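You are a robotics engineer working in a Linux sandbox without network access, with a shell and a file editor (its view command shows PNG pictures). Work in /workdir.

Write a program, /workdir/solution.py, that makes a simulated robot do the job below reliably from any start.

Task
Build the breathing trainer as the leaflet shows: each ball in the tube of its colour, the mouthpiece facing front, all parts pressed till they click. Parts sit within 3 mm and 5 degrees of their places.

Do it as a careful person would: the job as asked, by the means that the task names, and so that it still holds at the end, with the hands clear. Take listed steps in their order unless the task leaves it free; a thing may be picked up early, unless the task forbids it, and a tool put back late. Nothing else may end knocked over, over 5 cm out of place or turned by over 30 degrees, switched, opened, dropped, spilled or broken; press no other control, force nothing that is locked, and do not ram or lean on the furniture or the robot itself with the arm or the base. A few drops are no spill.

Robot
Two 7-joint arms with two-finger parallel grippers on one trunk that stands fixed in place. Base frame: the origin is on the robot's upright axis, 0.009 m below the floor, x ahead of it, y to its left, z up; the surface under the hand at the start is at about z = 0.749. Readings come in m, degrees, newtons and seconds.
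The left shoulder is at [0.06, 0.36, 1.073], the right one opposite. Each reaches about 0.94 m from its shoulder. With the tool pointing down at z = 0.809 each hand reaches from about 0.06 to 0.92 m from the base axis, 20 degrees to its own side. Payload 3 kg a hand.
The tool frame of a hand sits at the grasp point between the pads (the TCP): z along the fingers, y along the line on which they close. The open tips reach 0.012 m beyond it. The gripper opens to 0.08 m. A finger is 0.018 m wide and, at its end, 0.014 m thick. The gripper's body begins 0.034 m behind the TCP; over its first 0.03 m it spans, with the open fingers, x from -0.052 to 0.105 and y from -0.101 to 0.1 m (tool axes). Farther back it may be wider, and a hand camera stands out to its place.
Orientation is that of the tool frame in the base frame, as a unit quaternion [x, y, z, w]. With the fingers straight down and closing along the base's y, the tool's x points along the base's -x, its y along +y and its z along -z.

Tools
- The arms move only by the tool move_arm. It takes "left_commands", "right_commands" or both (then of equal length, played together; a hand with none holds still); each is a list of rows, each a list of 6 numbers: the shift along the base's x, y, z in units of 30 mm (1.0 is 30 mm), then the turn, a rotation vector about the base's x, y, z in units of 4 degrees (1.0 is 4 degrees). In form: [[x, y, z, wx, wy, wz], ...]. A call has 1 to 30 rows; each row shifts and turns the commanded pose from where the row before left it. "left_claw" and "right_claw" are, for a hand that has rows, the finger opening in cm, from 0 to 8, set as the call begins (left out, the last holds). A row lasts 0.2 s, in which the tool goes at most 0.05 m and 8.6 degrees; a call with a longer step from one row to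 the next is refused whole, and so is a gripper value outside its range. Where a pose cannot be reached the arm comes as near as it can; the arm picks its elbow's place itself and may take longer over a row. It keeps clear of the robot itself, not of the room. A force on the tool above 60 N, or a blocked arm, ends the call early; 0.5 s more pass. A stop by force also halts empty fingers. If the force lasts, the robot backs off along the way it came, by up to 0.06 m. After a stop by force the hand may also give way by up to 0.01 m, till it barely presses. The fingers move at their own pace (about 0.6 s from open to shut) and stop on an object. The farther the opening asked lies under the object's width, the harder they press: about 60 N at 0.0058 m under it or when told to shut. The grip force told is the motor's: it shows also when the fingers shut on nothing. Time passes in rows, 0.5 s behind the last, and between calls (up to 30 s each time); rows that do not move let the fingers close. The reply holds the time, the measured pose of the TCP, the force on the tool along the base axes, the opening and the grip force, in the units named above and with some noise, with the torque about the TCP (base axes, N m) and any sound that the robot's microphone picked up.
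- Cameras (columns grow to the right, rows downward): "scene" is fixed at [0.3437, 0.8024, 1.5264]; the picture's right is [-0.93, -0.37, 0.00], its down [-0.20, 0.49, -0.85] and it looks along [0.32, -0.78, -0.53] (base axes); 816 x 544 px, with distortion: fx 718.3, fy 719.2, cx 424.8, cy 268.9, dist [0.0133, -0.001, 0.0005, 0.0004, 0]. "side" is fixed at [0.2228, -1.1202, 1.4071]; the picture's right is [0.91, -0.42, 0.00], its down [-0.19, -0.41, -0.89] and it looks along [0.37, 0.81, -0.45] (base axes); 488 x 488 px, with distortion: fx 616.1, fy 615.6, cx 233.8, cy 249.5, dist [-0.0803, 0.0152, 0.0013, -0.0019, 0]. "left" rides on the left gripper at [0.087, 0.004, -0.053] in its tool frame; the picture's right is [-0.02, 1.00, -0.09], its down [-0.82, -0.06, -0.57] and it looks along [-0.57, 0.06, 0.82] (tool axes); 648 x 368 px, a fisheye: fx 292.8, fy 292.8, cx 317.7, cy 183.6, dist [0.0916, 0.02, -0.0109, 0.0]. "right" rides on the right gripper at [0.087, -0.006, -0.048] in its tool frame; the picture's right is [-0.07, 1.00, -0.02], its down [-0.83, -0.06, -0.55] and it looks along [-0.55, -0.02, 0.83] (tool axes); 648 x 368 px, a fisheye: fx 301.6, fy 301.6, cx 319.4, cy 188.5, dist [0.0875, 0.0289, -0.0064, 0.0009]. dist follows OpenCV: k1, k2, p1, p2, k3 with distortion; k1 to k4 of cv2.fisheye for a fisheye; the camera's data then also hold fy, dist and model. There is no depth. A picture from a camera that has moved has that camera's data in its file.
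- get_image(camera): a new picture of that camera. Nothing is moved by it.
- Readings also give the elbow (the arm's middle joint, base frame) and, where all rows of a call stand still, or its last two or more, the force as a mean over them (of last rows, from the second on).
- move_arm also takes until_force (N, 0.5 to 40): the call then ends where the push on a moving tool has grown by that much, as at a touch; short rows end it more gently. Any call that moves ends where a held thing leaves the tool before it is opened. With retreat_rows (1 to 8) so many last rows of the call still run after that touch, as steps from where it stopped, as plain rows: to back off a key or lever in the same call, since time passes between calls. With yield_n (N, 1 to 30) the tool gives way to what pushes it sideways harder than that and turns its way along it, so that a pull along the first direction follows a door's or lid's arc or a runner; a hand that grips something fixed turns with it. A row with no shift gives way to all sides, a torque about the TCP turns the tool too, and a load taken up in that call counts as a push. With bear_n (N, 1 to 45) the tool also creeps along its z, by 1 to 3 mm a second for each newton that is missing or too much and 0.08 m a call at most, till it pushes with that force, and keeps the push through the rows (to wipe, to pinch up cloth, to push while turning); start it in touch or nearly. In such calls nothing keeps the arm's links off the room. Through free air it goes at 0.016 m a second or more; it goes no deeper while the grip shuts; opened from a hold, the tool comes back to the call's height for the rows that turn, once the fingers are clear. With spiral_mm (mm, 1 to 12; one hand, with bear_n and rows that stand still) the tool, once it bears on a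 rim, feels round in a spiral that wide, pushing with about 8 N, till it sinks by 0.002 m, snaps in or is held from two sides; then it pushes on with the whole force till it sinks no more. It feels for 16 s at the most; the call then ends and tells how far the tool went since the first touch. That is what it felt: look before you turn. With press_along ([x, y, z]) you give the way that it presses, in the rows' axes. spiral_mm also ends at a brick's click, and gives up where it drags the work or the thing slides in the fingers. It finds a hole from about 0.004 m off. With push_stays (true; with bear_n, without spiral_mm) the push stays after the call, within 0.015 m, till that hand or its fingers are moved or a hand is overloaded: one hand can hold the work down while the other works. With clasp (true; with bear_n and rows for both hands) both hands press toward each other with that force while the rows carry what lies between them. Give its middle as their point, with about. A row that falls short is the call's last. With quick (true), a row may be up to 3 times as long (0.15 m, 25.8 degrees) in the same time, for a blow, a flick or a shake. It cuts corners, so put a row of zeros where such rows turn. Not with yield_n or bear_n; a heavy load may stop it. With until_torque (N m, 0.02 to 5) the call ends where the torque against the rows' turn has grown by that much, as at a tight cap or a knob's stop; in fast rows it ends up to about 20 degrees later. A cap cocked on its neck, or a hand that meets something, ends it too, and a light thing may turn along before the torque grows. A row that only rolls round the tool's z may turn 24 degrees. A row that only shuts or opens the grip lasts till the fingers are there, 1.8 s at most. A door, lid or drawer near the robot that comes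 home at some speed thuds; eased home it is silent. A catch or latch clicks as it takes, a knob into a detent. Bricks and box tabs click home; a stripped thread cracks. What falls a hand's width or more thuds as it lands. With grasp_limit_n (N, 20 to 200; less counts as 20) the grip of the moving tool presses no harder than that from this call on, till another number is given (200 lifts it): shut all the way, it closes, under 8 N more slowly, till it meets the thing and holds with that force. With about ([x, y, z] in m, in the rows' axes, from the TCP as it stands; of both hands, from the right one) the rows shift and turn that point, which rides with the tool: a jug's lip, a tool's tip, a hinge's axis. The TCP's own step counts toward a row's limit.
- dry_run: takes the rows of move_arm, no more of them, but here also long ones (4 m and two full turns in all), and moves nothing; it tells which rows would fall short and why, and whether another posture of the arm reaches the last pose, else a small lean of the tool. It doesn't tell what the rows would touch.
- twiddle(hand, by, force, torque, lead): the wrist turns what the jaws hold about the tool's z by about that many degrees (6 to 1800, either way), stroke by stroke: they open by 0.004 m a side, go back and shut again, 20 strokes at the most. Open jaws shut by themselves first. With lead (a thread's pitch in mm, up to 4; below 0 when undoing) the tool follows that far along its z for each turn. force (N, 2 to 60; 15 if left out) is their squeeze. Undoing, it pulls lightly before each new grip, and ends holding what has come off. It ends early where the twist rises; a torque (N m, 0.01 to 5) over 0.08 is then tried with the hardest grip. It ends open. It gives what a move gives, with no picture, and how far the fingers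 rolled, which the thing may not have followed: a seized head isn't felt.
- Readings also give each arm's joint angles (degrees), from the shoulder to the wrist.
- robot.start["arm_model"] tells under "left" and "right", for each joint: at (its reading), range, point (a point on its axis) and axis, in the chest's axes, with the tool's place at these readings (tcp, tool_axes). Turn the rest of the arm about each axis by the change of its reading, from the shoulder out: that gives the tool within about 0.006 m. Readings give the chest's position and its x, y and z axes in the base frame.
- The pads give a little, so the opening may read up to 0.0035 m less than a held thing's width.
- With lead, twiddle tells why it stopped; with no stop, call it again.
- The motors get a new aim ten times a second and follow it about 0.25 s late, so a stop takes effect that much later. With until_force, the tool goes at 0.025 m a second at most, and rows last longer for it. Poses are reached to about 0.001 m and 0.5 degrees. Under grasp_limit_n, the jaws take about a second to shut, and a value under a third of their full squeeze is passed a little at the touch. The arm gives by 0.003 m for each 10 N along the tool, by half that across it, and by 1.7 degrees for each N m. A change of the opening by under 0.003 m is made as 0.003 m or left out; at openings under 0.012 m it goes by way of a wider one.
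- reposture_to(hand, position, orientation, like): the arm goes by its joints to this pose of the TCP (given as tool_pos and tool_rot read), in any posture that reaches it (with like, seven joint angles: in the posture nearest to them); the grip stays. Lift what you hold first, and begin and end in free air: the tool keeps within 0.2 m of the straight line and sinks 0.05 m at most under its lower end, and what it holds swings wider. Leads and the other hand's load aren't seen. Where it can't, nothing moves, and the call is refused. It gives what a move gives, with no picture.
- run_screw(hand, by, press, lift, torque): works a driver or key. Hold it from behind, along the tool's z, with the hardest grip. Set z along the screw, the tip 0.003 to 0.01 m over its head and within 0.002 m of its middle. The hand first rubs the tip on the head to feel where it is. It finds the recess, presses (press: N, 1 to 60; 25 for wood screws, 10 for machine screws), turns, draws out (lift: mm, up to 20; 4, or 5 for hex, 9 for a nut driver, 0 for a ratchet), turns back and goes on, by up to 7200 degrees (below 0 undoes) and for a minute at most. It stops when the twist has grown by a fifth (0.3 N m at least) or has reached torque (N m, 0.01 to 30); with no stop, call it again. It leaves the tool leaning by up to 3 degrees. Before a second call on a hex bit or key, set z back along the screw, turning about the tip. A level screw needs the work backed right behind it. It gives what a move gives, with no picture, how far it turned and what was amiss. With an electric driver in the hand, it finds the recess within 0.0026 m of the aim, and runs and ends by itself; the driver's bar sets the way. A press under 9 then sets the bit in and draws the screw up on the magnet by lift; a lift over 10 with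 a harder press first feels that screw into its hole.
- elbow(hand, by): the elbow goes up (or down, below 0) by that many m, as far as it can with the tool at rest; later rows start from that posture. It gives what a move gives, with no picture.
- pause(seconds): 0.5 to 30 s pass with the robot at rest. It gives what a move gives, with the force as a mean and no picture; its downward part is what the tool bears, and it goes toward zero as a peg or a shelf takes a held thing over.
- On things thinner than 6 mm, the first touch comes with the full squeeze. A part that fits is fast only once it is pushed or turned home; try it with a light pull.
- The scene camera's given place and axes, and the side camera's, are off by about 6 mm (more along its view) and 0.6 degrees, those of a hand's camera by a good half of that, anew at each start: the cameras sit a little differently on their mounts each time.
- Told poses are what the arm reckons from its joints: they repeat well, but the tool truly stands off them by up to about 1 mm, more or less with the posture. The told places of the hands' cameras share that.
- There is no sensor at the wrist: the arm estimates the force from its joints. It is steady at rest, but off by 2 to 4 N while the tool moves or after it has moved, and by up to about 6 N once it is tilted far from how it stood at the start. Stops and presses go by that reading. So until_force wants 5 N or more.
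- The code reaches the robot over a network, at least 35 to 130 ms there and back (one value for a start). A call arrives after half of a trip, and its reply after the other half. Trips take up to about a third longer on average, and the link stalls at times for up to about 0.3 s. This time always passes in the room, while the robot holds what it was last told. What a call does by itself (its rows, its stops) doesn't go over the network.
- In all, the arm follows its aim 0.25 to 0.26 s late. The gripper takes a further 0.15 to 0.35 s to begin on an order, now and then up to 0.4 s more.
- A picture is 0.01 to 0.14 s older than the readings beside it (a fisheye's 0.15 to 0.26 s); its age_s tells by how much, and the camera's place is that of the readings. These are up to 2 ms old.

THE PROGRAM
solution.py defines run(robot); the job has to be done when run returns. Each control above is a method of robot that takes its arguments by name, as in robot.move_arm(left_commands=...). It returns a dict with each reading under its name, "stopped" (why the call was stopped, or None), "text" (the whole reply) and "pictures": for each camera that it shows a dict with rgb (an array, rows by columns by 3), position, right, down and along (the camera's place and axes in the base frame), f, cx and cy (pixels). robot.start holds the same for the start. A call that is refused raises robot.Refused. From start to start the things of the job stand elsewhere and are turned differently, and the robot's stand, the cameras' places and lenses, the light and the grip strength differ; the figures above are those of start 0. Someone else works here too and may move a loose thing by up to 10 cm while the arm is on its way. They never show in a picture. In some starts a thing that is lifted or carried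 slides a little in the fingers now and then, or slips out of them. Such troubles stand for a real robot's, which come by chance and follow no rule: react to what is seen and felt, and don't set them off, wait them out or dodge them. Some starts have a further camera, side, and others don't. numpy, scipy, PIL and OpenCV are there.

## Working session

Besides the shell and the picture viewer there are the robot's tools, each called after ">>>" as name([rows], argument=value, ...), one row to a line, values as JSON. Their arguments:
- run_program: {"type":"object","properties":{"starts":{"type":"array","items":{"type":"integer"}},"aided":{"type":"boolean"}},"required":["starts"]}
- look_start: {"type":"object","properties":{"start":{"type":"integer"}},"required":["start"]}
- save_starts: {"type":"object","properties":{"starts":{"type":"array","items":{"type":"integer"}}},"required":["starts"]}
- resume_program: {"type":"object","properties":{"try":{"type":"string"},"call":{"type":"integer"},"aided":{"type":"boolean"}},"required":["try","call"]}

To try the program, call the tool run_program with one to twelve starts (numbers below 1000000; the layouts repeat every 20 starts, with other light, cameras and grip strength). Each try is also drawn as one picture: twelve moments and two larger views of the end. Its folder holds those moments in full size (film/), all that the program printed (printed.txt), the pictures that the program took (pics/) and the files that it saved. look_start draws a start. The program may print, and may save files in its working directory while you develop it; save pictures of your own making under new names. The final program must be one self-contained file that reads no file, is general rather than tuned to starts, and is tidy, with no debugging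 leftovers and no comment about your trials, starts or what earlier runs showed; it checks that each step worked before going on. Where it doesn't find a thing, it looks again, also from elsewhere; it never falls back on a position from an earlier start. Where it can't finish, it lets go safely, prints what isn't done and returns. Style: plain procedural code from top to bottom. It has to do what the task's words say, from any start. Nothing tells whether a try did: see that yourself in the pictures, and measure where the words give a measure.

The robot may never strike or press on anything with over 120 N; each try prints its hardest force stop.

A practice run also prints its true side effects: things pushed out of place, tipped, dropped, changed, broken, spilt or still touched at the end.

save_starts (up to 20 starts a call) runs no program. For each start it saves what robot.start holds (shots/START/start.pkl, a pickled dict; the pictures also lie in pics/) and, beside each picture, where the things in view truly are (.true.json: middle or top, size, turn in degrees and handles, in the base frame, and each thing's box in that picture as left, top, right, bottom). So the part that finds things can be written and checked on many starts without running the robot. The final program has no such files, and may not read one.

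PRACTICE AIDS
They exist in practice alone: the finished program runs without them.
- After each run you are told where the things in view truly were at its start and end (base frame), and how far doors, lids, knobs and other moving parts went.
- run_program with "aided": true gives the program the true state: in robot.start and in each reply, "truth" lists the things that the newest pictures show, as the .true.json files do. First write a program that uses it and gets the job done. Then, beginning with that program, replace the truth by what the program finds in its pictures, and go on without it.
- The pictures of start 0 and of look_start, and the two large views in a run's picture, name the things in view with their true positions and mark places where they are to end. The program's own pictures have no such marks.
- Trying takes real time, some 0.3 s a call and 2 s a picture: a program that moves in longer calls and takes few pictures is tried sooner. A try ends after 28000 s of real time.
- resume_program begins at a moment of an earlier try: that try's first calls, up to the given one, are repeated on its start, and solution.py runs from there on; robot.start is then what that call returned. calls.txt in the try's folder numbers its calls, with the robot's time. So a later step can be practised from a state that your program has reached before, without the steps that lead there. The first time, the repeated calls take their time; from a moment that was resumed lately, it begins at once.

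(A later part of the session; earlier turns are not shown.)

```bash
cd /workdir && ls -la . src dev runs && wc -l src/*.py
```

```text
.:
total 52
drwxr-xr-x  9 agent agent  4096 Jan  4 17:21 .
drwxr-xr-x 22 root  root   4096 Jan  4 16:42 ..
drwxr-xr-x  2 agent agent  4096 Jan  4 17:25 dev
drwxr-xr-x  2 agent agent  4096 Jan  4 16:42 pics
drwxr-xr-x 10 agent agent  4096 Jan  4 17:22 runs
drwxr-xr-x 22 agent agent  4096 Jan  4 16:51 shots
-rw-r--r--  1 agent agent 11031 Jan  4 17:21 solution.py
drwxr-xr-x  2 agent agent  4096 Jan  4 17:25 src
drwxr-xr-x  3 agent agent  4096 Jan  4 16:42 start0
drwxr-xr-x  2 agent agent  4096 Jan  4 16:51 v

dev:
total 64
drwxr-xr-x 2 agent agent 4096 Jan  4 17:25 .
drwxr-xr-x 9 agent agent 4096 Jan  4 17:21 ..
-rw-r--r-- 1 agent agent  763 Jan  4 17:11 base.pkl
-rw-r--r-- 1 agent agent  432 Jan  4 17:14 cal.pkl
-rw-r--r-- 1 agent agent 2153 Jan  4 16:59 cam.py
-rw-r--r-- 1 agent agent 1248 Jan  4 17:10 f1.py
-rw-r--r-- 1 agent agent 1056 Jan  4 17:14 f2.py
-rw-r--r-- 1 agent agent 3275 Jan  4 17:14 f3.py
-rw-r--r-- 1 agent agent  621 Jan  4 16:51 lay.py
-rw-r--r-- 1 agent agent 1741 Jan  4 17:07 lib0.py
-rw-r--r-- 1 agent agent  594 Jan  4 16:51 mont.py
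-rw-r--r-- 1 agent agent 1145 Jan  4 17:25 off.py
-rw-r--r-- 1 agent agent 5785 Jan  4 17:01 shape.py
-rw-r--r-- 1 agent agent 1379 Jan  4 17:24 t1.py
-rw-r--r-- 1 agent agent 1171 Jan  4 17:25 t2.py

runs:
total 40
drwxr-xr-x 10 agent agent 4096 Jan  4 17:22 .
drwxr-xr-x  9 agent agent 4096 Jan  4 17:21 ..
drwxr-xr-x  4 agent agent 4096 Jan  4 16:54 002_start11
drwxr-xr-x  4 agent agent 4096 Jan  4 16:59 003_start11
drwxr-xr-x  4 agent agent 4096 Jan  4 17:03 004_start11
drwxr-xr-x  4 agent agent 4096 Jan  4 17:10 005_start11
drwxr-xr-x  4 agent agent 4096 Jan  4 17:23 006_start0
drwxr-xr-x  4 agent agent 4096 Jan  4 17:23 006_start1
drwxr-xr-x  4 agent agent 4096 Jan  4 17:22 006_start2
drwxr-xr-x  4 agent agent 4096 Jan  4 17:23 006_start3

src:
total 56
drwxr-xr-x 2 agent agent  4096 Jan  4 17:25 .
drwxr-xr-x 9 agent agent  4096 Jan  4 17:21 ..
-rw-r--r-- 1 agent agent  1959 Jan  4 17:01 p1_basics.py
-rw-r--r-- 1 agent agent 10145 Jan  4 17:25 p2_models.py
-rw-r--r-- 1 agent agent 18066 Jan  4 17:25 p3_vision.py
-rw-r--r-- 1 agent agent  6939 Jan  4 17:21 p4_arms.py
-rw-r--r-- 1 agent agent  1011 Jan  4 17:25 p5_room.py
   73 src/p1_basics.py
  207 src/p2_models.py
  350 src/p3_vision.py
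  150 src/p4_arms.py
   24 src/p5_room.py
  804 total
```

```bash
cd /workdir && cat src/p1_basics.py src/p2_models.py
```

```text
"""Builds the breathing trainer: tubes, balls, top, filter and mouthpiece, in the leaflet's order.

Parts are found by colour and measured by fitting their outlines in the hand cameras' pictures.
Lengths are in metres, angles in degrees, poses are 4 x 4 matrices in the base frame.
"""
import cv2
import numpy as np
from scipy import ndimage
from scipy.spatial import ConvexHull, cKDTree
from scipy.spatial.transform import Rotation

HANDS = ("left", "right")
OTHER = {"left": "right", "right": "left"}
SIDE = {"left": 1.0, "right": -1.0}
COLOURS = ("red", "yellow", "green")
EX, EY, UP = np.eye(3)
FINGERS_DOWN = np.diag([-1.0, 1.0, -1.0])


# ---------------------------------------------------------------- geometry

def unit(v):
    v = np.asarray(v, float)
    return v / (np.linalg.norm(v, axis=-1, keepdims=True) + 1e-12)


def turn(axis, degrees):
    return Rotation.from_rotvec(np.radians(degrees) * np.asarray(axis, float)).as_matrix()


def frame(rotation=np.eye(3), position=(0.0, 0.0, 0.0)):
    pose = np.eye(4)
    pose[:3, :3] = rotation
    pose[:3, 3] = position
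    return pose


def shifted(pose, by):
    pose = np.array(pose)
    pose[..., :3, 3] += by
    return pose


def apply(pose, points):
    return np.asarray(points, float) @ pose[:3, :3].T + pose[:3, 3]


def unapply(pose, points):
    return (np.asarray(points, float) - pose[:3, 3]) @ pose[:3, :3]


def angle_between(a, b):
    return np.degrees(np.arccos(np.clip(np.sum(unit(a) * unit(b), axis=-1), -1, 1)))


def heading(v):
    return np.degrees(np.arctan2(v[..., 1], v[..., 0]))


def wrap(degrees):
    return (degrees + 180.0) % 360.0 - 180.0


def swing(a, b):
    """The least rotation that takes direction a to direction b."""
    axis = np.cross(a, b)
    if np.linalg.norm(axis) < 1e-9:
        axis = np.cross(a, [0.6, 0.8, 0.0])
    return turn(unit(axis), angle_between(a, b))


def ramp(x, low, high):
    return np.clip((x - low) / (high - low), 0.0, 1.0)


# ---------------------------------------------------------------- part shapes (drawn in mm, at scale 1)

# Hue, its tolerance, and the saturations over which a paint's match rises and falls again.
PAINTS = {
    "red": (0, 13, 0.28, 0.50, 2.0, 3.0),
    "yellow": (47, 9, 0.45, 0.68, 2.0, 3.0),
    "green": (126, 22, 0.22, 0.45, 2.0, 3.0),
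    "blue": (206, 12, 0.22, 0.48, 2.0, 3.0),
    "teal": (168, 16, 0.12, 0.28, 0.62, 0.8),
    "orange": (17, 8, 0.28, 0.50, 2.0, 3.0),
    "white": (0, 180, -2.0, -1.0, 0.10, 0.30),
    "clear": (0, 180, -2.0, -1.0, 0.07, 0.19),
    "dark": (0, 180, -2.0, -1.0, 0.35, 0.6),
}
PAINT = {name: k for k, name in enumerate(PAINTS)}
PAINT_TABLE = np.array(list(PAINTS.values()), np.float32)
SMOOTH, CREASE, PRINT = range(3)

PITCH, ROW_Y, POST_Y, PORT_Y = 43.0, 14.2, 43.2, -35.6  # places on the base; its front is -y
DECK, POST_TOP, PORT_TOP = 24.0, 115.0, 38.0
TUBE_RADIUS, TUBE_LENGTH, BALL_RADIUS, FILTER_HEIGHT = 14.5, 105.0, 10.5, 48.0
SPOUT = frame(turn(EX, 55.0), (0.0, 0.0, 24.6))


def circle(radius, z, x=0.0, y=0.0, count=32):
    a = np.arange(count) * 2 * np.pi / count
    return np.stack([x + radius * np.cos(a), y + radius * np.sin(a), np.full(count, z)], 1)


def lathe(profile, x=0.0, y=0.0):
    return np.vstack([circle(radius, z, x, y) for radius, z in profile])


def sphere(radius, z):
    a = np.radians(np.arange(-82.5, 83, 15))
    return lathe(zip(1.005 * radius * np.cos(a), z + 1.005 * radius * np.sin(a)))


def slab(length, width, height, radius=8.0):
    a = np.radians([90 * corner + 22.5 * k for corner in range(4) for k in range(5)])
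    x = np.repeat([1, -1, -1, 1], 5) * (length / 2 - radius) + radius * np.cos(a)
    y = np.repeat([1, 1, -1, -1], 5) * (width / 2 - radius) + radius * np.sin(a)
    return np.vstack([np.stack([x, y, np.full(20, z)], 1) for z in (0.0, height)])


def spout_oval(half_width, half_height, along):
    return apply(SPOUT, circle(1.0, along) * [half_width, half_height, 1.0])


def strokes(a, b, face1, face2, outward, kind, paint):
    """Cuts edges into short strokes that can be looked for in a picture."""
    count = np.ceil(np.linalg.norm(b - a, axis=1) / 1.6).astype(int)
    edge = np.repeat(np.arange(len(a)), count)
    index = np.arange(len(edge)) - np.repeat(np.cumsum(count) - count, count)
    step = (b - a)[edge] / count[edge, None]
    return {"at": a[edge] + step * (index[:, None] + 0.5), "step": step, "face1": face1[edge],
            "face2": face2[edge], "outward": outward[edge], "kind": kind[edge],
            "paint": np.full(len(edge), PAINT[paint])}


def solid(points, paint):
    """A convex piece: its edges, its bounding planes and points on its skin."""
    hull = ConvexHull(points)
    normals = hull.equations[:, :3]
    face, neighbour = np.repeat(np.arange(len(normals)), 3), hull.neighbors.ravel()
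    a, b = (points[hull.simplices[:, order].ravel()] for order in ([1, 2, 0], [2, 0, 1]))
    bend = angle_between(normals[face], normals[neighbour])
    real = (face < neighbour) & (bend > 0.1)
    face1, face2 = normals[face[real]], normals[neighbour[real]]
    edges = strokes(a[real], b[real], face1, face2, face1 + face2, np.where(bend[real] > 36, CREASE, SMOOTH), paint)
    shares = np.array([(i, j, 40 - i - j) for i in range(41) for j in range(41 - i)]) / 40
    skin = (shares @ points[hull.simplices]).reshape(-1, 3)
    kept = np.unique(np.round(skin / 3.5), axis=0, return_index=True)[1]
    return {"edges": edges, "planes": np.unique(hull.equations.round(5), axis=0), "corners": points,
            "skin": skin[kept], "normals": normals[kept // len(shares)], "paint": paint}


def printed(points, paint, normal=UP, hole=False):
    """A closed outline on a flat face, painted inside (outside for a hole)."""
    ahead, normals = np.roll(points, -1, 0), np.tile(normal, (len(points), 1))
    outward = ((points + ahead) / 2 - points.mean(0)) * (-1 if hole else 1)
    return {"edges": strokes(points, ahead, normals, normals, outward, np.full(len(points), PRINT), paint)}


def patch(piece, count=60):
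    """Some of a piece's skin, to be checked for its paint."""
    chosen = np.random.default_rng(0).permutation(len(piece["skin"]))[:count]
    return piece["skin"][chosen], piece["normals"][chosen], piece["paint"]


def flat_patch(points, paint):
    return points, np.tile(UP, (len(points), 1)), paint


def shape(kind, pieces, patches, beacon, rests, round_about_z=False):
    """beacon: paint, place and radius of what shows from afar. rests: what points up as the part lies."""
    solids = [piece for piece in pieces if "planes" in piece]
    corners = np.vstack([piece["corners"] for piece in solids])
    middle = (corners.min(0) + corners.max(0)) / 2
    model = {key: np.concatenate([piece["edges"][key] for piece in pieces]) for key in pieces[0]["edges"]}
    return dict(model, type=kind, corners=corners, middle=middle, patches=patches, beacon=beacon,
                radius=np.linalg.norm(corners - middle, axis=1).max(), rests=unit(rests), round=round_about_z,
                skin=np.vstack([piece["skin"] for piece in solids]),
                solids=[piece["planes"] for piece in solids],
                opaque=[piece["planes"] for piece in solids if piece["paint"] != "clear"])


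def base_shape():
    pieces = [solid(slab(140, 112, DECK), "blue"),
              solid(lathe([(6, DECK), (6, POST_TOP - 1.5), (4.5, POST_TOP)], 0, POST_Y), "blue"),
              solid(lathe([(10.9, DECK), (10.9, PORT_TOP - 1.8), (9.1, PORT_TOP)], 0, PORT_Y), "blue"),
              printed(circle(8.1, PORT_TOP, 0, PORT_Y), "dark")]
    patches = [patch(pieces[0], 150), patch(pieces[1], 30)]
    for k, colour in enumerate(COLOURS):
        x = (k - 1) * PITCH
        pieces += [printed(circle(20.3, DECK + 0.1, x, ROW_Y), colour),
                   printed(circle(16.3, DECK + 0.1, x, ROW_Y), colour, hole=True)]
        patches.append(flat_patch(circle(18.3, DECK, x, ROW_Y, 16), colour))
    return shape("base", pieces, patches, ("blue", (0, 0, DECK), 60), [UP])


def top_shape():
    pieces = [solid(slab(128, 58, 18), "blue"), printed(circle(8, 0, 0, 19), "blue", -UP)]
    patches = [patch(pieces[0], 150)]
    for k, colour in enumerate(COLOURS):
        middle = np.array([(k - 1) * PITCH, -11.5, 18.1])
        arrow = circle(11.5, 0, count=3) @ turn(UP, -90).T
        pieces += [printed(middle + arrow, colour), printed(circle(16.5, 0, middle[0], -10), "blue", -UP)]
        patches.append(flat_patch(middle + 0.4 * arrow, colour))
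    return shape("top", pieces, patches, ("blue", (0, 0, 12), 35), [UP, -UP])


def tube_shape(colour):
    pieces = [solid(lathe([(TUBE_RADIUS + 0.1, 65.5), (TUBE_RADIUS + 0.1, 87.4)]), colour),
              solid(lathe([(TUBE_RADIUS - 0.3, 0), (TUBE_RADIUS - 0.3, TUBE_LENGTH)]), "clear")]
    return shape("tube", pieces, [patch(piece) for piece in pieces], (colour, (0, 0, 76.5), 14), [UP, EX, -UP], True)


def ball_shape(colour):
    piece = solid(sphere(BALL_RADIUS, 0), colour)
    return shape("ball", [piece], [patch(piece)], (colour, (0, 0, 0), 11), [UP], True)


def filter_shape():
    pieces = [solid(lathe([(24.1, 23), (24.1, 27)]), "orange"),
              solid(lathe([(14.3, 16), (24, 20), (24, 30), (11, 34)]), "white"),
              solid(lathe([(11, 34), (11, FILTER_HEIGHT - 1.5), (9.7, FILTER_HEIGHT)]), "white"),
              solid(lathe([(14.3, 0), (14.3, 20)]), "white"),
              printed(circle(8.8, FILTER_HEIGHT), "white", hole=True)]
    patches = [(circle(24, 25), circle(1, 0), "orange"), patch(pieces[1]), patch(pieces[2], 20)]
    return shape("filter", pieces, patches, ("orange", (0, 0, 25), 26), [UP, (0.9, 0, 0.44), (0.8, 0, -0.6), -UP], True)


def mouthpiece_shape():
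    pieces = [solid(lathe([(14.3, 0), (14.3, 18), (11.5, 20.3)]), "teal"),
              solid(sphere(10.5, 23), "teal"),
              solid(np.vstack([spout_oval(9.9, 8.4, 0), spout_oval(12.6, 8.8, 14), spout_oval(13.9, 9.2, 30)]), "teal"),
              solid(np.vstack([spout_oval(14.7, 10.3, 29.5), spout_oval(14.7, 10.3, 32)]), "teal"),
              printed(spout_oval(11.8, 7.8, 32), "teal", SPOUT[:3, 2]),
              printed(circle(12.3, 0), "teal", -UP)]
    on_back = [turn(SPOUT[:3, 2], roll) @ turn(EX, 142) @ UP for roll in (0, -25, 25, -55, 55, -90, 90)]
    return shape("mouthpiece", pieces, [patch(pieces[k], 50) for k in (0, 2, 3)], ("teal", (0, -8, 25), 20), [UP] + on_back)


def scaled(model, scale):
    """A shape in metres, at this kit's size."""
    k = scale / 1000
    result = dict(model, **{key: model[key] * k for key in ("at", "step", "corners", "middle", "radius", "skin")})
    for key in ("solids", "opaque"):
        result[key] = [planes * [1, 1, 1, k] for planes in model[key]]
    result["patches"] = [(points * k, normals, paint) for points, normals, paint in model["patches"]]
    paint, place, radius = model["beacon"]
    result["beacon"] = (paint, np.array(place) * k, radius * k)
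    return result


def kit_shapes():
    shapes = {"base": base_shape(), "top": top_shape()}
    shapes.update({colour + " tube": tube_shape(colour) for colour in COLOURS})
    shapes.update({"mouthpiece": mouthpiece_shape(), "filter": filter_shape()})
    shapes.update({colour + " ball": ball_shape(colour) for colour in COLOURS})
    return shapes


def set_scale(job, scale):
    job["scale"] = scale
    job["models"] = {name: scaled(model, scale) for name, model in job["shapes"].items()}


def resting(job, name, rotation, place):
    """The pose of a part that lies on the bench with its middle over a place."""
    model = job["models"][name]
    position = np.array([place[0], place[1], 0.0]) - rotation @ model["middle"]
    position[2] = job["bench"] - (model["corners"] @ rotation[2]).min()
    return frame(rotation, position)


def middle_of(job, name):
    return apply(job["poses"][name], job["models"][name]["middle"])


def gap_to(job, name, points):
    """About how far points are outside a part."""
    local = unapply(job["poses"][name], points)
    return np.min([(local @ planes[:, :3].T + planes[:, 3]).max(-1) for planes in job["models"][name]["solids"]], 0)
```

```bash
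cd /workdir && cat src/p3_vision.py
```

```text
# ---------------------------------------------------------------- pictures

BENCH_COLOUR = np.array([0.68, 0.63, 0.56])
CELL = 0.004
GRID = np.stack(np.meshgrid(np.arange(0.36, 1.06, CELL), np.arange(-0.76, 0.68, CELL), indexing="ij"), -1)


def make_view(job, camera, picture):
    """A picture with its camera's told pose, and where the hands were."""
    u, _, vt = np.linalg.svd(np.array([picture["right"], picture["down"], picture["along"]]).T)
    grain = cv2.Sobel(cv2.GaussianBlur(picture["rgb"].astype(np.float32), (0, 0), 0.6), -1, 1, 0) / 8
    return dict(picture, camera=camera, told=frame(u @ vt, picture["position"]),
                noise=max(0.5, np.percentile(np.linalg.norm(grain, axis=2), 40)),
                hands={hand: (tool_pose(job, hand), opening(job, hand)) for hand in HANDS})


def camera_pose(job, view):
    return view["told"] @ job["mounts"].get(view["camera"], np.eye(4))


def to_pixels(view, local):
    x, y, z = np.moveaxis(local, -1, 0)
    k = [float(value) for value in view["dist"]]
    if view["model"] == "fisheye":
        radius = np.sqrt(x * x + y * y) + 1e-9
        angle = np.arctan2(radius, z)
        square = np.minimum(angle * angle, 1.7)
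        stretch = angle * (1 + square * (k[0] + square * (k[1] + square * (k[2] + square * k[3])))) / radius
        u, v = x * stretch, y * stretch
    else:
        x, y = x / np.maximum(z, 0.01), y / np.maximum(z, 0.01)
        square = np.minimum(x * x + y * y, 1.0)
        stretch = 1 + square * (k[0] + square * (k[1] + square * k[4]))
        u = x * stretch + 2 * k[2] * x * y + k[3] * (square + 2 * x * x)
        v = y * stretch + 2 * k[3] * x * y + k[2] * (square + 2 * y * y)
    return np.stack([view["f"] * u + view["cx"], view["fy"] * v + view["cy"]], -1)


def project(job, view, points):
    return to_pixels(view, unapply(camera_pose(job, view), points))


def in_picture(view, pixels, border=2):
    height, width = view["rgb"].shape[:2]
    return ((pixels > border) & (pixels < np.array([width, height]) - 1 - border)).all(-1)


def colours_at(job, view, pixels):
    """Balanced colours at a two-dimensional array of pixels."""
    found = cv2.remap(view["rgb"], pixels.astype(np.float32), None, cv2.INTER_CUBIC)
    return found * job["gains"][view["camera"]]


def paint_match(colours, paint):
    """From 0 to 1, how well a two-dimensional array of colours fits a paint (or one paint a row)."""
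    hue, saturation, value = np.moveaxis(cv2.cvtColor(colours.astype(np.float32), cv2.COLOR_RGB2HSV), -1, 0)
    middle, tolerance, rise0, rise1, fall0, fall1 = np.moveaxis(PAINT_TABLE[paint], -1, 0)[..., None]
    return (ramp(np.abs(wrap(hue - middle)), 1.7 * tolerance, tolerance) * ramp(value, 0.04, 0.1)
            * ramp(saturation, rise0, rise1) * ramp(saturation, fall1, fall0))


def grid_at(height):
    return np.dstack([GRID, np.full(GRID.shape[:2], height)])


def cell_of(points):
    index = np.round((np.asarray(points)[..., :2] - GRID[0, 0]) / CELL).astype(int)
    return tuple(np.moveaxis(np.clip(index, 0, np.array(GRID.shape[:2]) - 1), -1, 0))


def balance_colours(job, views):
    """Sets each camera's gains so that the bench has the same colour in all of them."""
    points = grid_at(job["bench"])[(np.abs(GRID - [0.72, -0.05]) < [0.14, 0.35]).all(-1)]
    for camera in {view["camera"] for view in views}:
        seen = []
        for view in views:
            if view["camera"] == camera:
                pixels = project(job, view, points)
                column, row = pixels[in_picture(view, pixels)].astype(int).T
                seen.append(view["rgb"][row, column] + 1.0)
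        seen = np.vstack(seen)
        level = np.median(seen.mean(1))
        usable = seen[seen.max(1) <= max(248, np.percentile(seen.max(1), 50))]
        tint = usable / usable.mean(1, keepdims=True)
        usual = np.median(tint[np.ptp(tint, axis=1) < 0.45], 0)
        job["gains"][camera] = (BENCH_COLOUR / (level * usual)).astype(np.float32)


def behind(planes, eye, points, margin):
    """Which points a convex body, grown by a margin, hides from an eye."""
    height, slope = planes[:, :3] @ eye + planes[:, 3] - margin, (points - eye) @ planes[:, :3].T
    cut = -height / np.where(np.abs(slope) < 1e-12, 1e-12, slope)
    return np.where(slope < 0, cut, 0).max(1, initial=0) < np.where(slope >= 0, cut, 1).min(1, initial=1)


def behind_hands(job, view, points):
    eye, hidden = camera_pose(job, view)[:3, 3], np.zeros(len(points), bool)
    for hand, (tool, width) in view["hands"].items():
        start = unapply(tool, eye)
        way = unapply(tool, points) - start + 1e-12
        low, high = hand_boxes(job, hand, width)
        for k in range(FINGER_BOXES if hand == view["camera"] else len(low)):
            a, b = (low[k] - 0.001 - start) / way, (high[k] + 0.001 - start) / way
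            hidden |= np.minimum(a, b).max(1, initial=0) < np.maximum(a, b).min(1, initial=1)
    return hidden


def behind_parts(job, view, points, but):
    eye, hidden = camera_pose(job, view)[:3, 3], np.zeros(len(points), bool)
    rays = unit(points - eye)
    for name, pose in job["poses"].items():
        if name != but:
            model = job["models"][name]
            near = np.linalg.norm(np.cross(rays, middle_of(job, name) - eye), axis=1) < model["radius"] + 0.002
            for planes in model["opaque"] if near.any() else []:
                hidden[near] |= behind(planes, unapply(pose, eye), unapply(pose, points[near]), 0.0005)
    return hidden


# ---------------------------------------------------------------- fitting outlines

def outline(job, view, name, pose):
    """A part's visible strokes, about one to three pixels: their indices, points and weights."""
    model = job["models"][name]
    eye = unapply(pose, camera_pose(job, view)[:3, 3])
    front1, front2 = (np.sum((eye - model["at"]) * model[key], 1) > 0 for key in ("face1", "face2"))
    index = np.nonzero((front1 != front2) | (front1 & (model["kind"] != SMOOTH)))[0]
    sight = model["at"][index] - eye
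    length = view["f"] * np.linalg.norm(np.cross(model["step"][index], sight), axis=1) / np.sum(sight ** 2, 1)
    index = index[np.diff(np.floor(np.cumsum(np.minimum(length / 2.5, 1.0))), prepend=0) > 0]
    index = index[in_picture(view, project(job, view, apply(pose, model["at"][index])), 4)]
    for planes in model["opaque"]:
        index = index[~behind(planes, eye, model["at"][index], -0.00025)]
    points = apply(pose, model["at"][index])
    shown = ~(behind_hands(job, view, points) | behind_parts(job, view, points, name))
    return index[shown], points[shown], (front1 & front2 & (model["kind"] == CREASE))[index[shown]]


def find_edges(job, view, name, pose, reach):
    """Looks across each stroke of an outline for edges: their offsets in pixels and how likely each is."""
    model, eye = job["models"][name], camera_pose(job, view)[:3, 3]
    index, points, inner = outline(job, view, name, pose)
    if len(index) < 6:
        return None
    along = unit(model["step"][index] @ pose[:3, :3].T)
    across = unit(np.cross(along, points - eye))
    across *= np.where(np.sum(across * (model["outward"][index] @ pose[:3, :3].T), 1) < 0, -1, 1)[:, None]
    pixels, ahead, aside = project(job, view, np.array([points, points + 1e-4 * along, points + 1e-4 * across]))
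    tangent = unit(ahead - pixels)
    normal = tangent[:, ::-1] * [1, -1]
    gain = np.sum(normal * (aside - pixels), 1) / 1e-4
    normal *= np.sign(gain)[:, None]

    steps = np.arange(-reach - 2, reach + 2.1, 0.5)
    lines = pixels[:, None] + steps[:, None] * normal[:, None]
    profile = sum(colours_at(job, view, lines + k * tangent[:, None]) for k in (-1, 0, 1)) / 3
    slope = ndimage.gaussian_filter1d(profile / job["gains"][view["camera"]], 1.2, axis=1, order=1)
    slope = 2 * np.linalg.norm(slope, axis=2)
    before, here, after = slope[:, 3:-5], slope[:, 4:-4], slope[:, 5:-3]
    offsets = steps[4:-4] + np.clip(0.25 * (before - after) / np.minimum(before - 2 * here + after, -1e-6), -0.3, 0.3)
    strength = ((here > before) & (here >= after)) * ramp(here / view["noise"], 2.0, 6.0)
    strength *= ramp(here / (ndimage.maximum_filter1d(slope, 11, axis=1)[:, 4:-4] + 1e-6), 0.15, 0.6)

    paint = model["paint"][index]
    match = paint_match(profile, paint)
    inside, outside = match[:, 1:-7], match[:, 7:-1]
    coloured = np.where(inner[:, None], 0.4 * inside * outside, np.maximum(inside - outside, 0.25 * inside)) + 0.02
    plain = 0.15 + 0.35 * np.maximum(inside, ramp(inside - outside, 0.0, 0.5))
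    likely = strength * np.where((paint >= PAINT["white"])[:, None], plain, coloured)
    return {"points": points, "pull": across * np.abs(gain)[:, None], "offsets": offsets, "likely": likely,
            "paint": paint, "view": view}


def agreement(found):
    """From 0 to 1, how much of an outline lies on fitting edges; each paint counts alike."""
    if not found:
        return 0.0
    hits = np.concatenate([(ramp(edges["likely"], 0.02, 0.25) * ramp(np.abs(edges["offsets"]), 1.8, 0.6)).max(1)
                           for edges in found])
    paint = np.concatenate([edges["paint"] for edges in found])
    weight = np.bincount(paint)[paint] ** -0.5
    return float(np.sum(hits * weight) / (np.sum(weight) + 0.5))


def small_motion(x):
    return frame(turn(x[3:], 1.0), x[:3])


def motion_columns(edges, about):
    """Pixels that each stroke moves per unit of shift and turn in a frame's axes."""
    lever = np.radians(np.cross(edges["points"] - about[:3, 3], edges["pull"]))
    return np.hstack([edges["pull"] @ about[:3, :3], lever @ about[:3, :3]])


def solve_edges(found, columns, spread, so_far, reach):
    """The change that brings strokes onto their likeliest edges, held back by the prior's spread."""
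    offsets, likely = (np.vstack([edges[key] for edges in found]) for key in ("offsets", "likely"))
    best = np.argsort(-likely, axis=1)[:, :4]
    offsets, likely = np.take_along_axis(offsets, best, 1), np.take_along_axis(likely, best, 1)
    change = np.zeros(len(spread))
    for blur in np.geomspace(0.6 * reach, max(0.5, 0.15 * reach), 8):
        belief = likely * np.exp(-0.5 * ((offsets - (columns @ change)[:, None]) / blur) ** 2)
        belief /= belief.sum(1, keepdims=True) + 0.15
        normal = columns.T @ (columns * belief.sum(1)[:, None]) + np.diag(spread ** -2.0)
        change = np.linalg.solve(normal, columns.T @ (belief * offsets).sum(1) - so_far / spread ** 2)
    return change


def fit(job, name, guess, views, about, spread, reaches=(7, 4, 2)):
    """Refines a pose. spread: how far it may shift and turn in the frame about. Gives pose and agreement."""
    pose, total = guess, np.zeros(6)
    for reach in reaches:
        found = list(filter(None, (find_edges(job, view, name, pose, reach) for view in views)))
        if not found:
            return guess, 0.0
        columns = np.vstack([motion_columns(edges, about) for edges in found])
        total += solve_edges(found, columns, np.array(spread, float), total, reach)
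        pose = about @ small_motion(total) @ np.linalg.inv(about) @ guess
    return pose, agreement(list(filter(None, (find_edges(job, view, name, pose, 2) for view in views))))


def fit_on_bench(job, name, guess, views, reaches=(7, 4, 2)):
    model = job["models"][name]
    rocks = model["type"] in ("mouthpiece", "filter") and abs(guess[2, 2]) < 0.97
    rise = 0.01 if model["type"] == "ball" else 0.002 if rocks else 0.0005
    tilt = 20.0 if rocks else 0.05
    spin = 0.01 if model["round"] and abs(guess[2, 2]) > 0.97 else 20.0
    about = frame(position=apply(guess, model["middle"]))
    return fit(job, name, guess, views, about, (0.02, 0.02, rise, tilt, tilt, spin), reaches)


def calibrate(job, views, reaches):
    """Fits the base, the kit's scale and both hand cameras' seats on their mounts together."""
    seat = [0.002] * 3 + [0.2] * 3
    spread = np.array([0.02, 0.02, 0.02, 0.02, 0.02, 10.0, 0.05] + seat + seat)
    total, found = np.zeros(len(spread)), []
    for reach in reaches:
        pose = job["poses"]["base"]
        found = list(filter(None, (find_edges(job, view, "base", pose, reach) for view in views)))
        columns = np.vstack([np.hstack(
            [motion_columns(edges, pose), np.sum(edges["pull"] * (edges["points"] - pose[:3, 3]), 1)[:, None]]
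            + [-motion_columns(edges, camera_pose(job, edges["view"])) * (edges["view"]["camera"] == hand)
               for hand in HANDS]) for edges in found])
        change = solve_edges(found, columns, spread, total, reach)
        total += change
        job["poses"]["base"] = pose @ small_motion(change[:6] * [1, 1, 1, 0, 0, 1])
        set_scale(job, job["scale"] * (1 + change[6]))
        for hand, part in zip(HANDS, (change[7:13], change[13:])):
            job["mounts"][hand] = job["mounts"][hand] @ small_motion(part)
    job["bench"] = job["poses"]["base"][2, 3]
    return agreement(found)


# ---------------------------------------------------------------- searching for parts

def paint_score(job, name, poses, views):
    """For each pose, how well the pictures show the part's paints where it would have them."""
    scores = []
    for points, normals, paint in job["models"][name]["patches"]:
        placed = points @ poses[:, :3, :3].transpose(0, 2, 1) + poses[:, None, :3, 3]
        facing = normals @ poses[:, :3, :3].transpose(0, 2, 1)
        good, seen = 0.3, 1.0
        for view in views:
            pixels = project(job, view, placed)
            toward = np.sum(facing * unit(camera_pose(job, view)[:3, 3] - placed), -1)
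            shown = in_picture(view, pixels) & (toward > 0.15)
            good = good + np.sum(shown * paint_match(colours_at(job, view, pixels), PAINT[paint]), 1)
            seen = seen + shown.sum(1)
        scores.append(good / seen)
    return np.mean(scores, 0)


def plan_view(job, view, height):
    """A picture laid on a level plane, and which cells of it the camera saw."""
    points = grid_at(height)
    pixels = project(job, view, points)
    coarse = points[::3, ::3]
    hidden = behind_hands(job, view, coarse.reshape(-1, 3)).reshape(coarse.shape[:2])
    hidden = np.kron(hidden, np.ones((3, 3), bool))[:GRID.shape[0], :GRID.shape[1]]
    return colours_at(job, view, pixels), in_picture(view, pixels) & ~hidden


def paint_spots(job, views, paint, height, radius, count):
    """The places at a height where most pictures show a blot of a paint."""
    total, seen = 0.0, 0.5
    for view in views:
        colours, shown = plan_view(job, view, height)
        total, seen = total + shown * paint_match(colours, PAINT[paint]), seen + shown
    share = total / seen
    blot = cv2.GaussianBlur(share, (0, 0), 0.7 * radius / CELL) - cv2.GaussianBlur(share, (0, 0), 1.4 * radius / CELL)
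    peaks = (blot == ndimage.maximum_filter(blot, int(2 * radius / CELL) + 1)) & (blot > max(0.003, 0.08 * blot.max()))
    return grid_at(height)[peaks][np.argsort(-blot[peaks])[:count]]


def best_views(job, views, point, count):
    """Near pictures of a point from unlike directions."""
    points = point[None]
    views = [view for view in views
             if in_picture(view, project(job, view, point), 15) and not behind_hands(job, view, points)[0]]
    sights = [camera_pose(job, view)[:3, 3] - point for view in views]
    costs, chosen = np.array([np.linalg.norm(sight) / view["f"] for sight, view in zip(sights, views)]), []
    for _ in range(min(count, len(views))):
        k = costs.argmin()
        chosen.append(views[k])
        costs *= 1 + 0.6 * ramp(angle_between(np.array(sights), sights[k]), 35, 5)
        costs[k] = np.inf
    return chosen


def guesses_at(job, name, rest, spot, views):
    """The likeliest few poses of a part that rests in one way with its beacon near a spot."""
    model = job["models"][name]
    _, beacon, radius = model["beacon"]
    yaws = [0] if model["round"] and abs(rest[2]) > 0.97 else range(0, 360, 10)
    steps = np.linspace(-1, 1, 3 if radius < 0.022 and len(yaws) > 1 else 5 if len(yaws) > 1 else 11)
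    steps = steps * (radius if model["type"] == "filter" else min(0.3 * radius, 0.009))
    jitter = np.array([(x, y, 0) for x in steps for y in steps])
    poses = []
    for yaw in yaws:
        pose = resting(job, name, turn(UP, yaw) @ swing(rest, UP), spot)
        pose[:2, 3] += (spot - apply(pose, beacon))[:2]
        if model["type"] == "ball":
            pose[2, 3] = spot[2]
        poses.append(shifted(np.tile(pose, (len(jitter), 1, 1)), jitter))
    scores = paint_score(job, name, np.vstack(poses), views).reshape(len(yaws), -1)
    best = scores.max(1)
    peaks = np.nonzero(best == ndimage.maximum_filter1d(best, 5, mode="wrap"))[0]
    return [(best[k], poses[k][scores[k].argmin()], views) for k in peaks[np.argsort(-best[peaks])[:3]]]


def search(job, name, views, near=None, within=np.inf):
    """Looks for a loose part in pictures. Gives its likeliest pose and the agreement."""
    model, guesses, spots = job["models"][name], [], {}
    paint, beacon, radius = model["beacon"]
    for rest in model["rests"]:
        height = apply(resting(job, name, swing(rest, UP), (0, 0)), beacon)[2] + 0.005 * (model["type"] == "ball")
        level = round((height - job["bench"]) / 0.02)
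        if level not in spots:
            found = [spot for spot in paint_spots(job, views, paint, height, radius, 30)
                     if (near is None or np.linalg.norm((spot - near)[:2]) < within)
                     and all(gap_to(job, other, spot) > 0 for other in job["poses"] if other != name)]
            spots[level] = found[:8 if model["type"] == "filter" else 4]
        for spot in spots[level]:
            close = best_views(job, views, spot, 4)
            guesses += guesses_at(job, name, rest, spot, close) if close else []
    guesses.sort(key=lambda guess: -guess[0] - 0.1 * (guess[1][2, 2] > 0.97))
    fits = [fit_on_bench(job, name, pose, close) for _, pose, close in guesses[:12]]
    return max(fits, key=lambda result: result[1], default=(None, 0.0))
```

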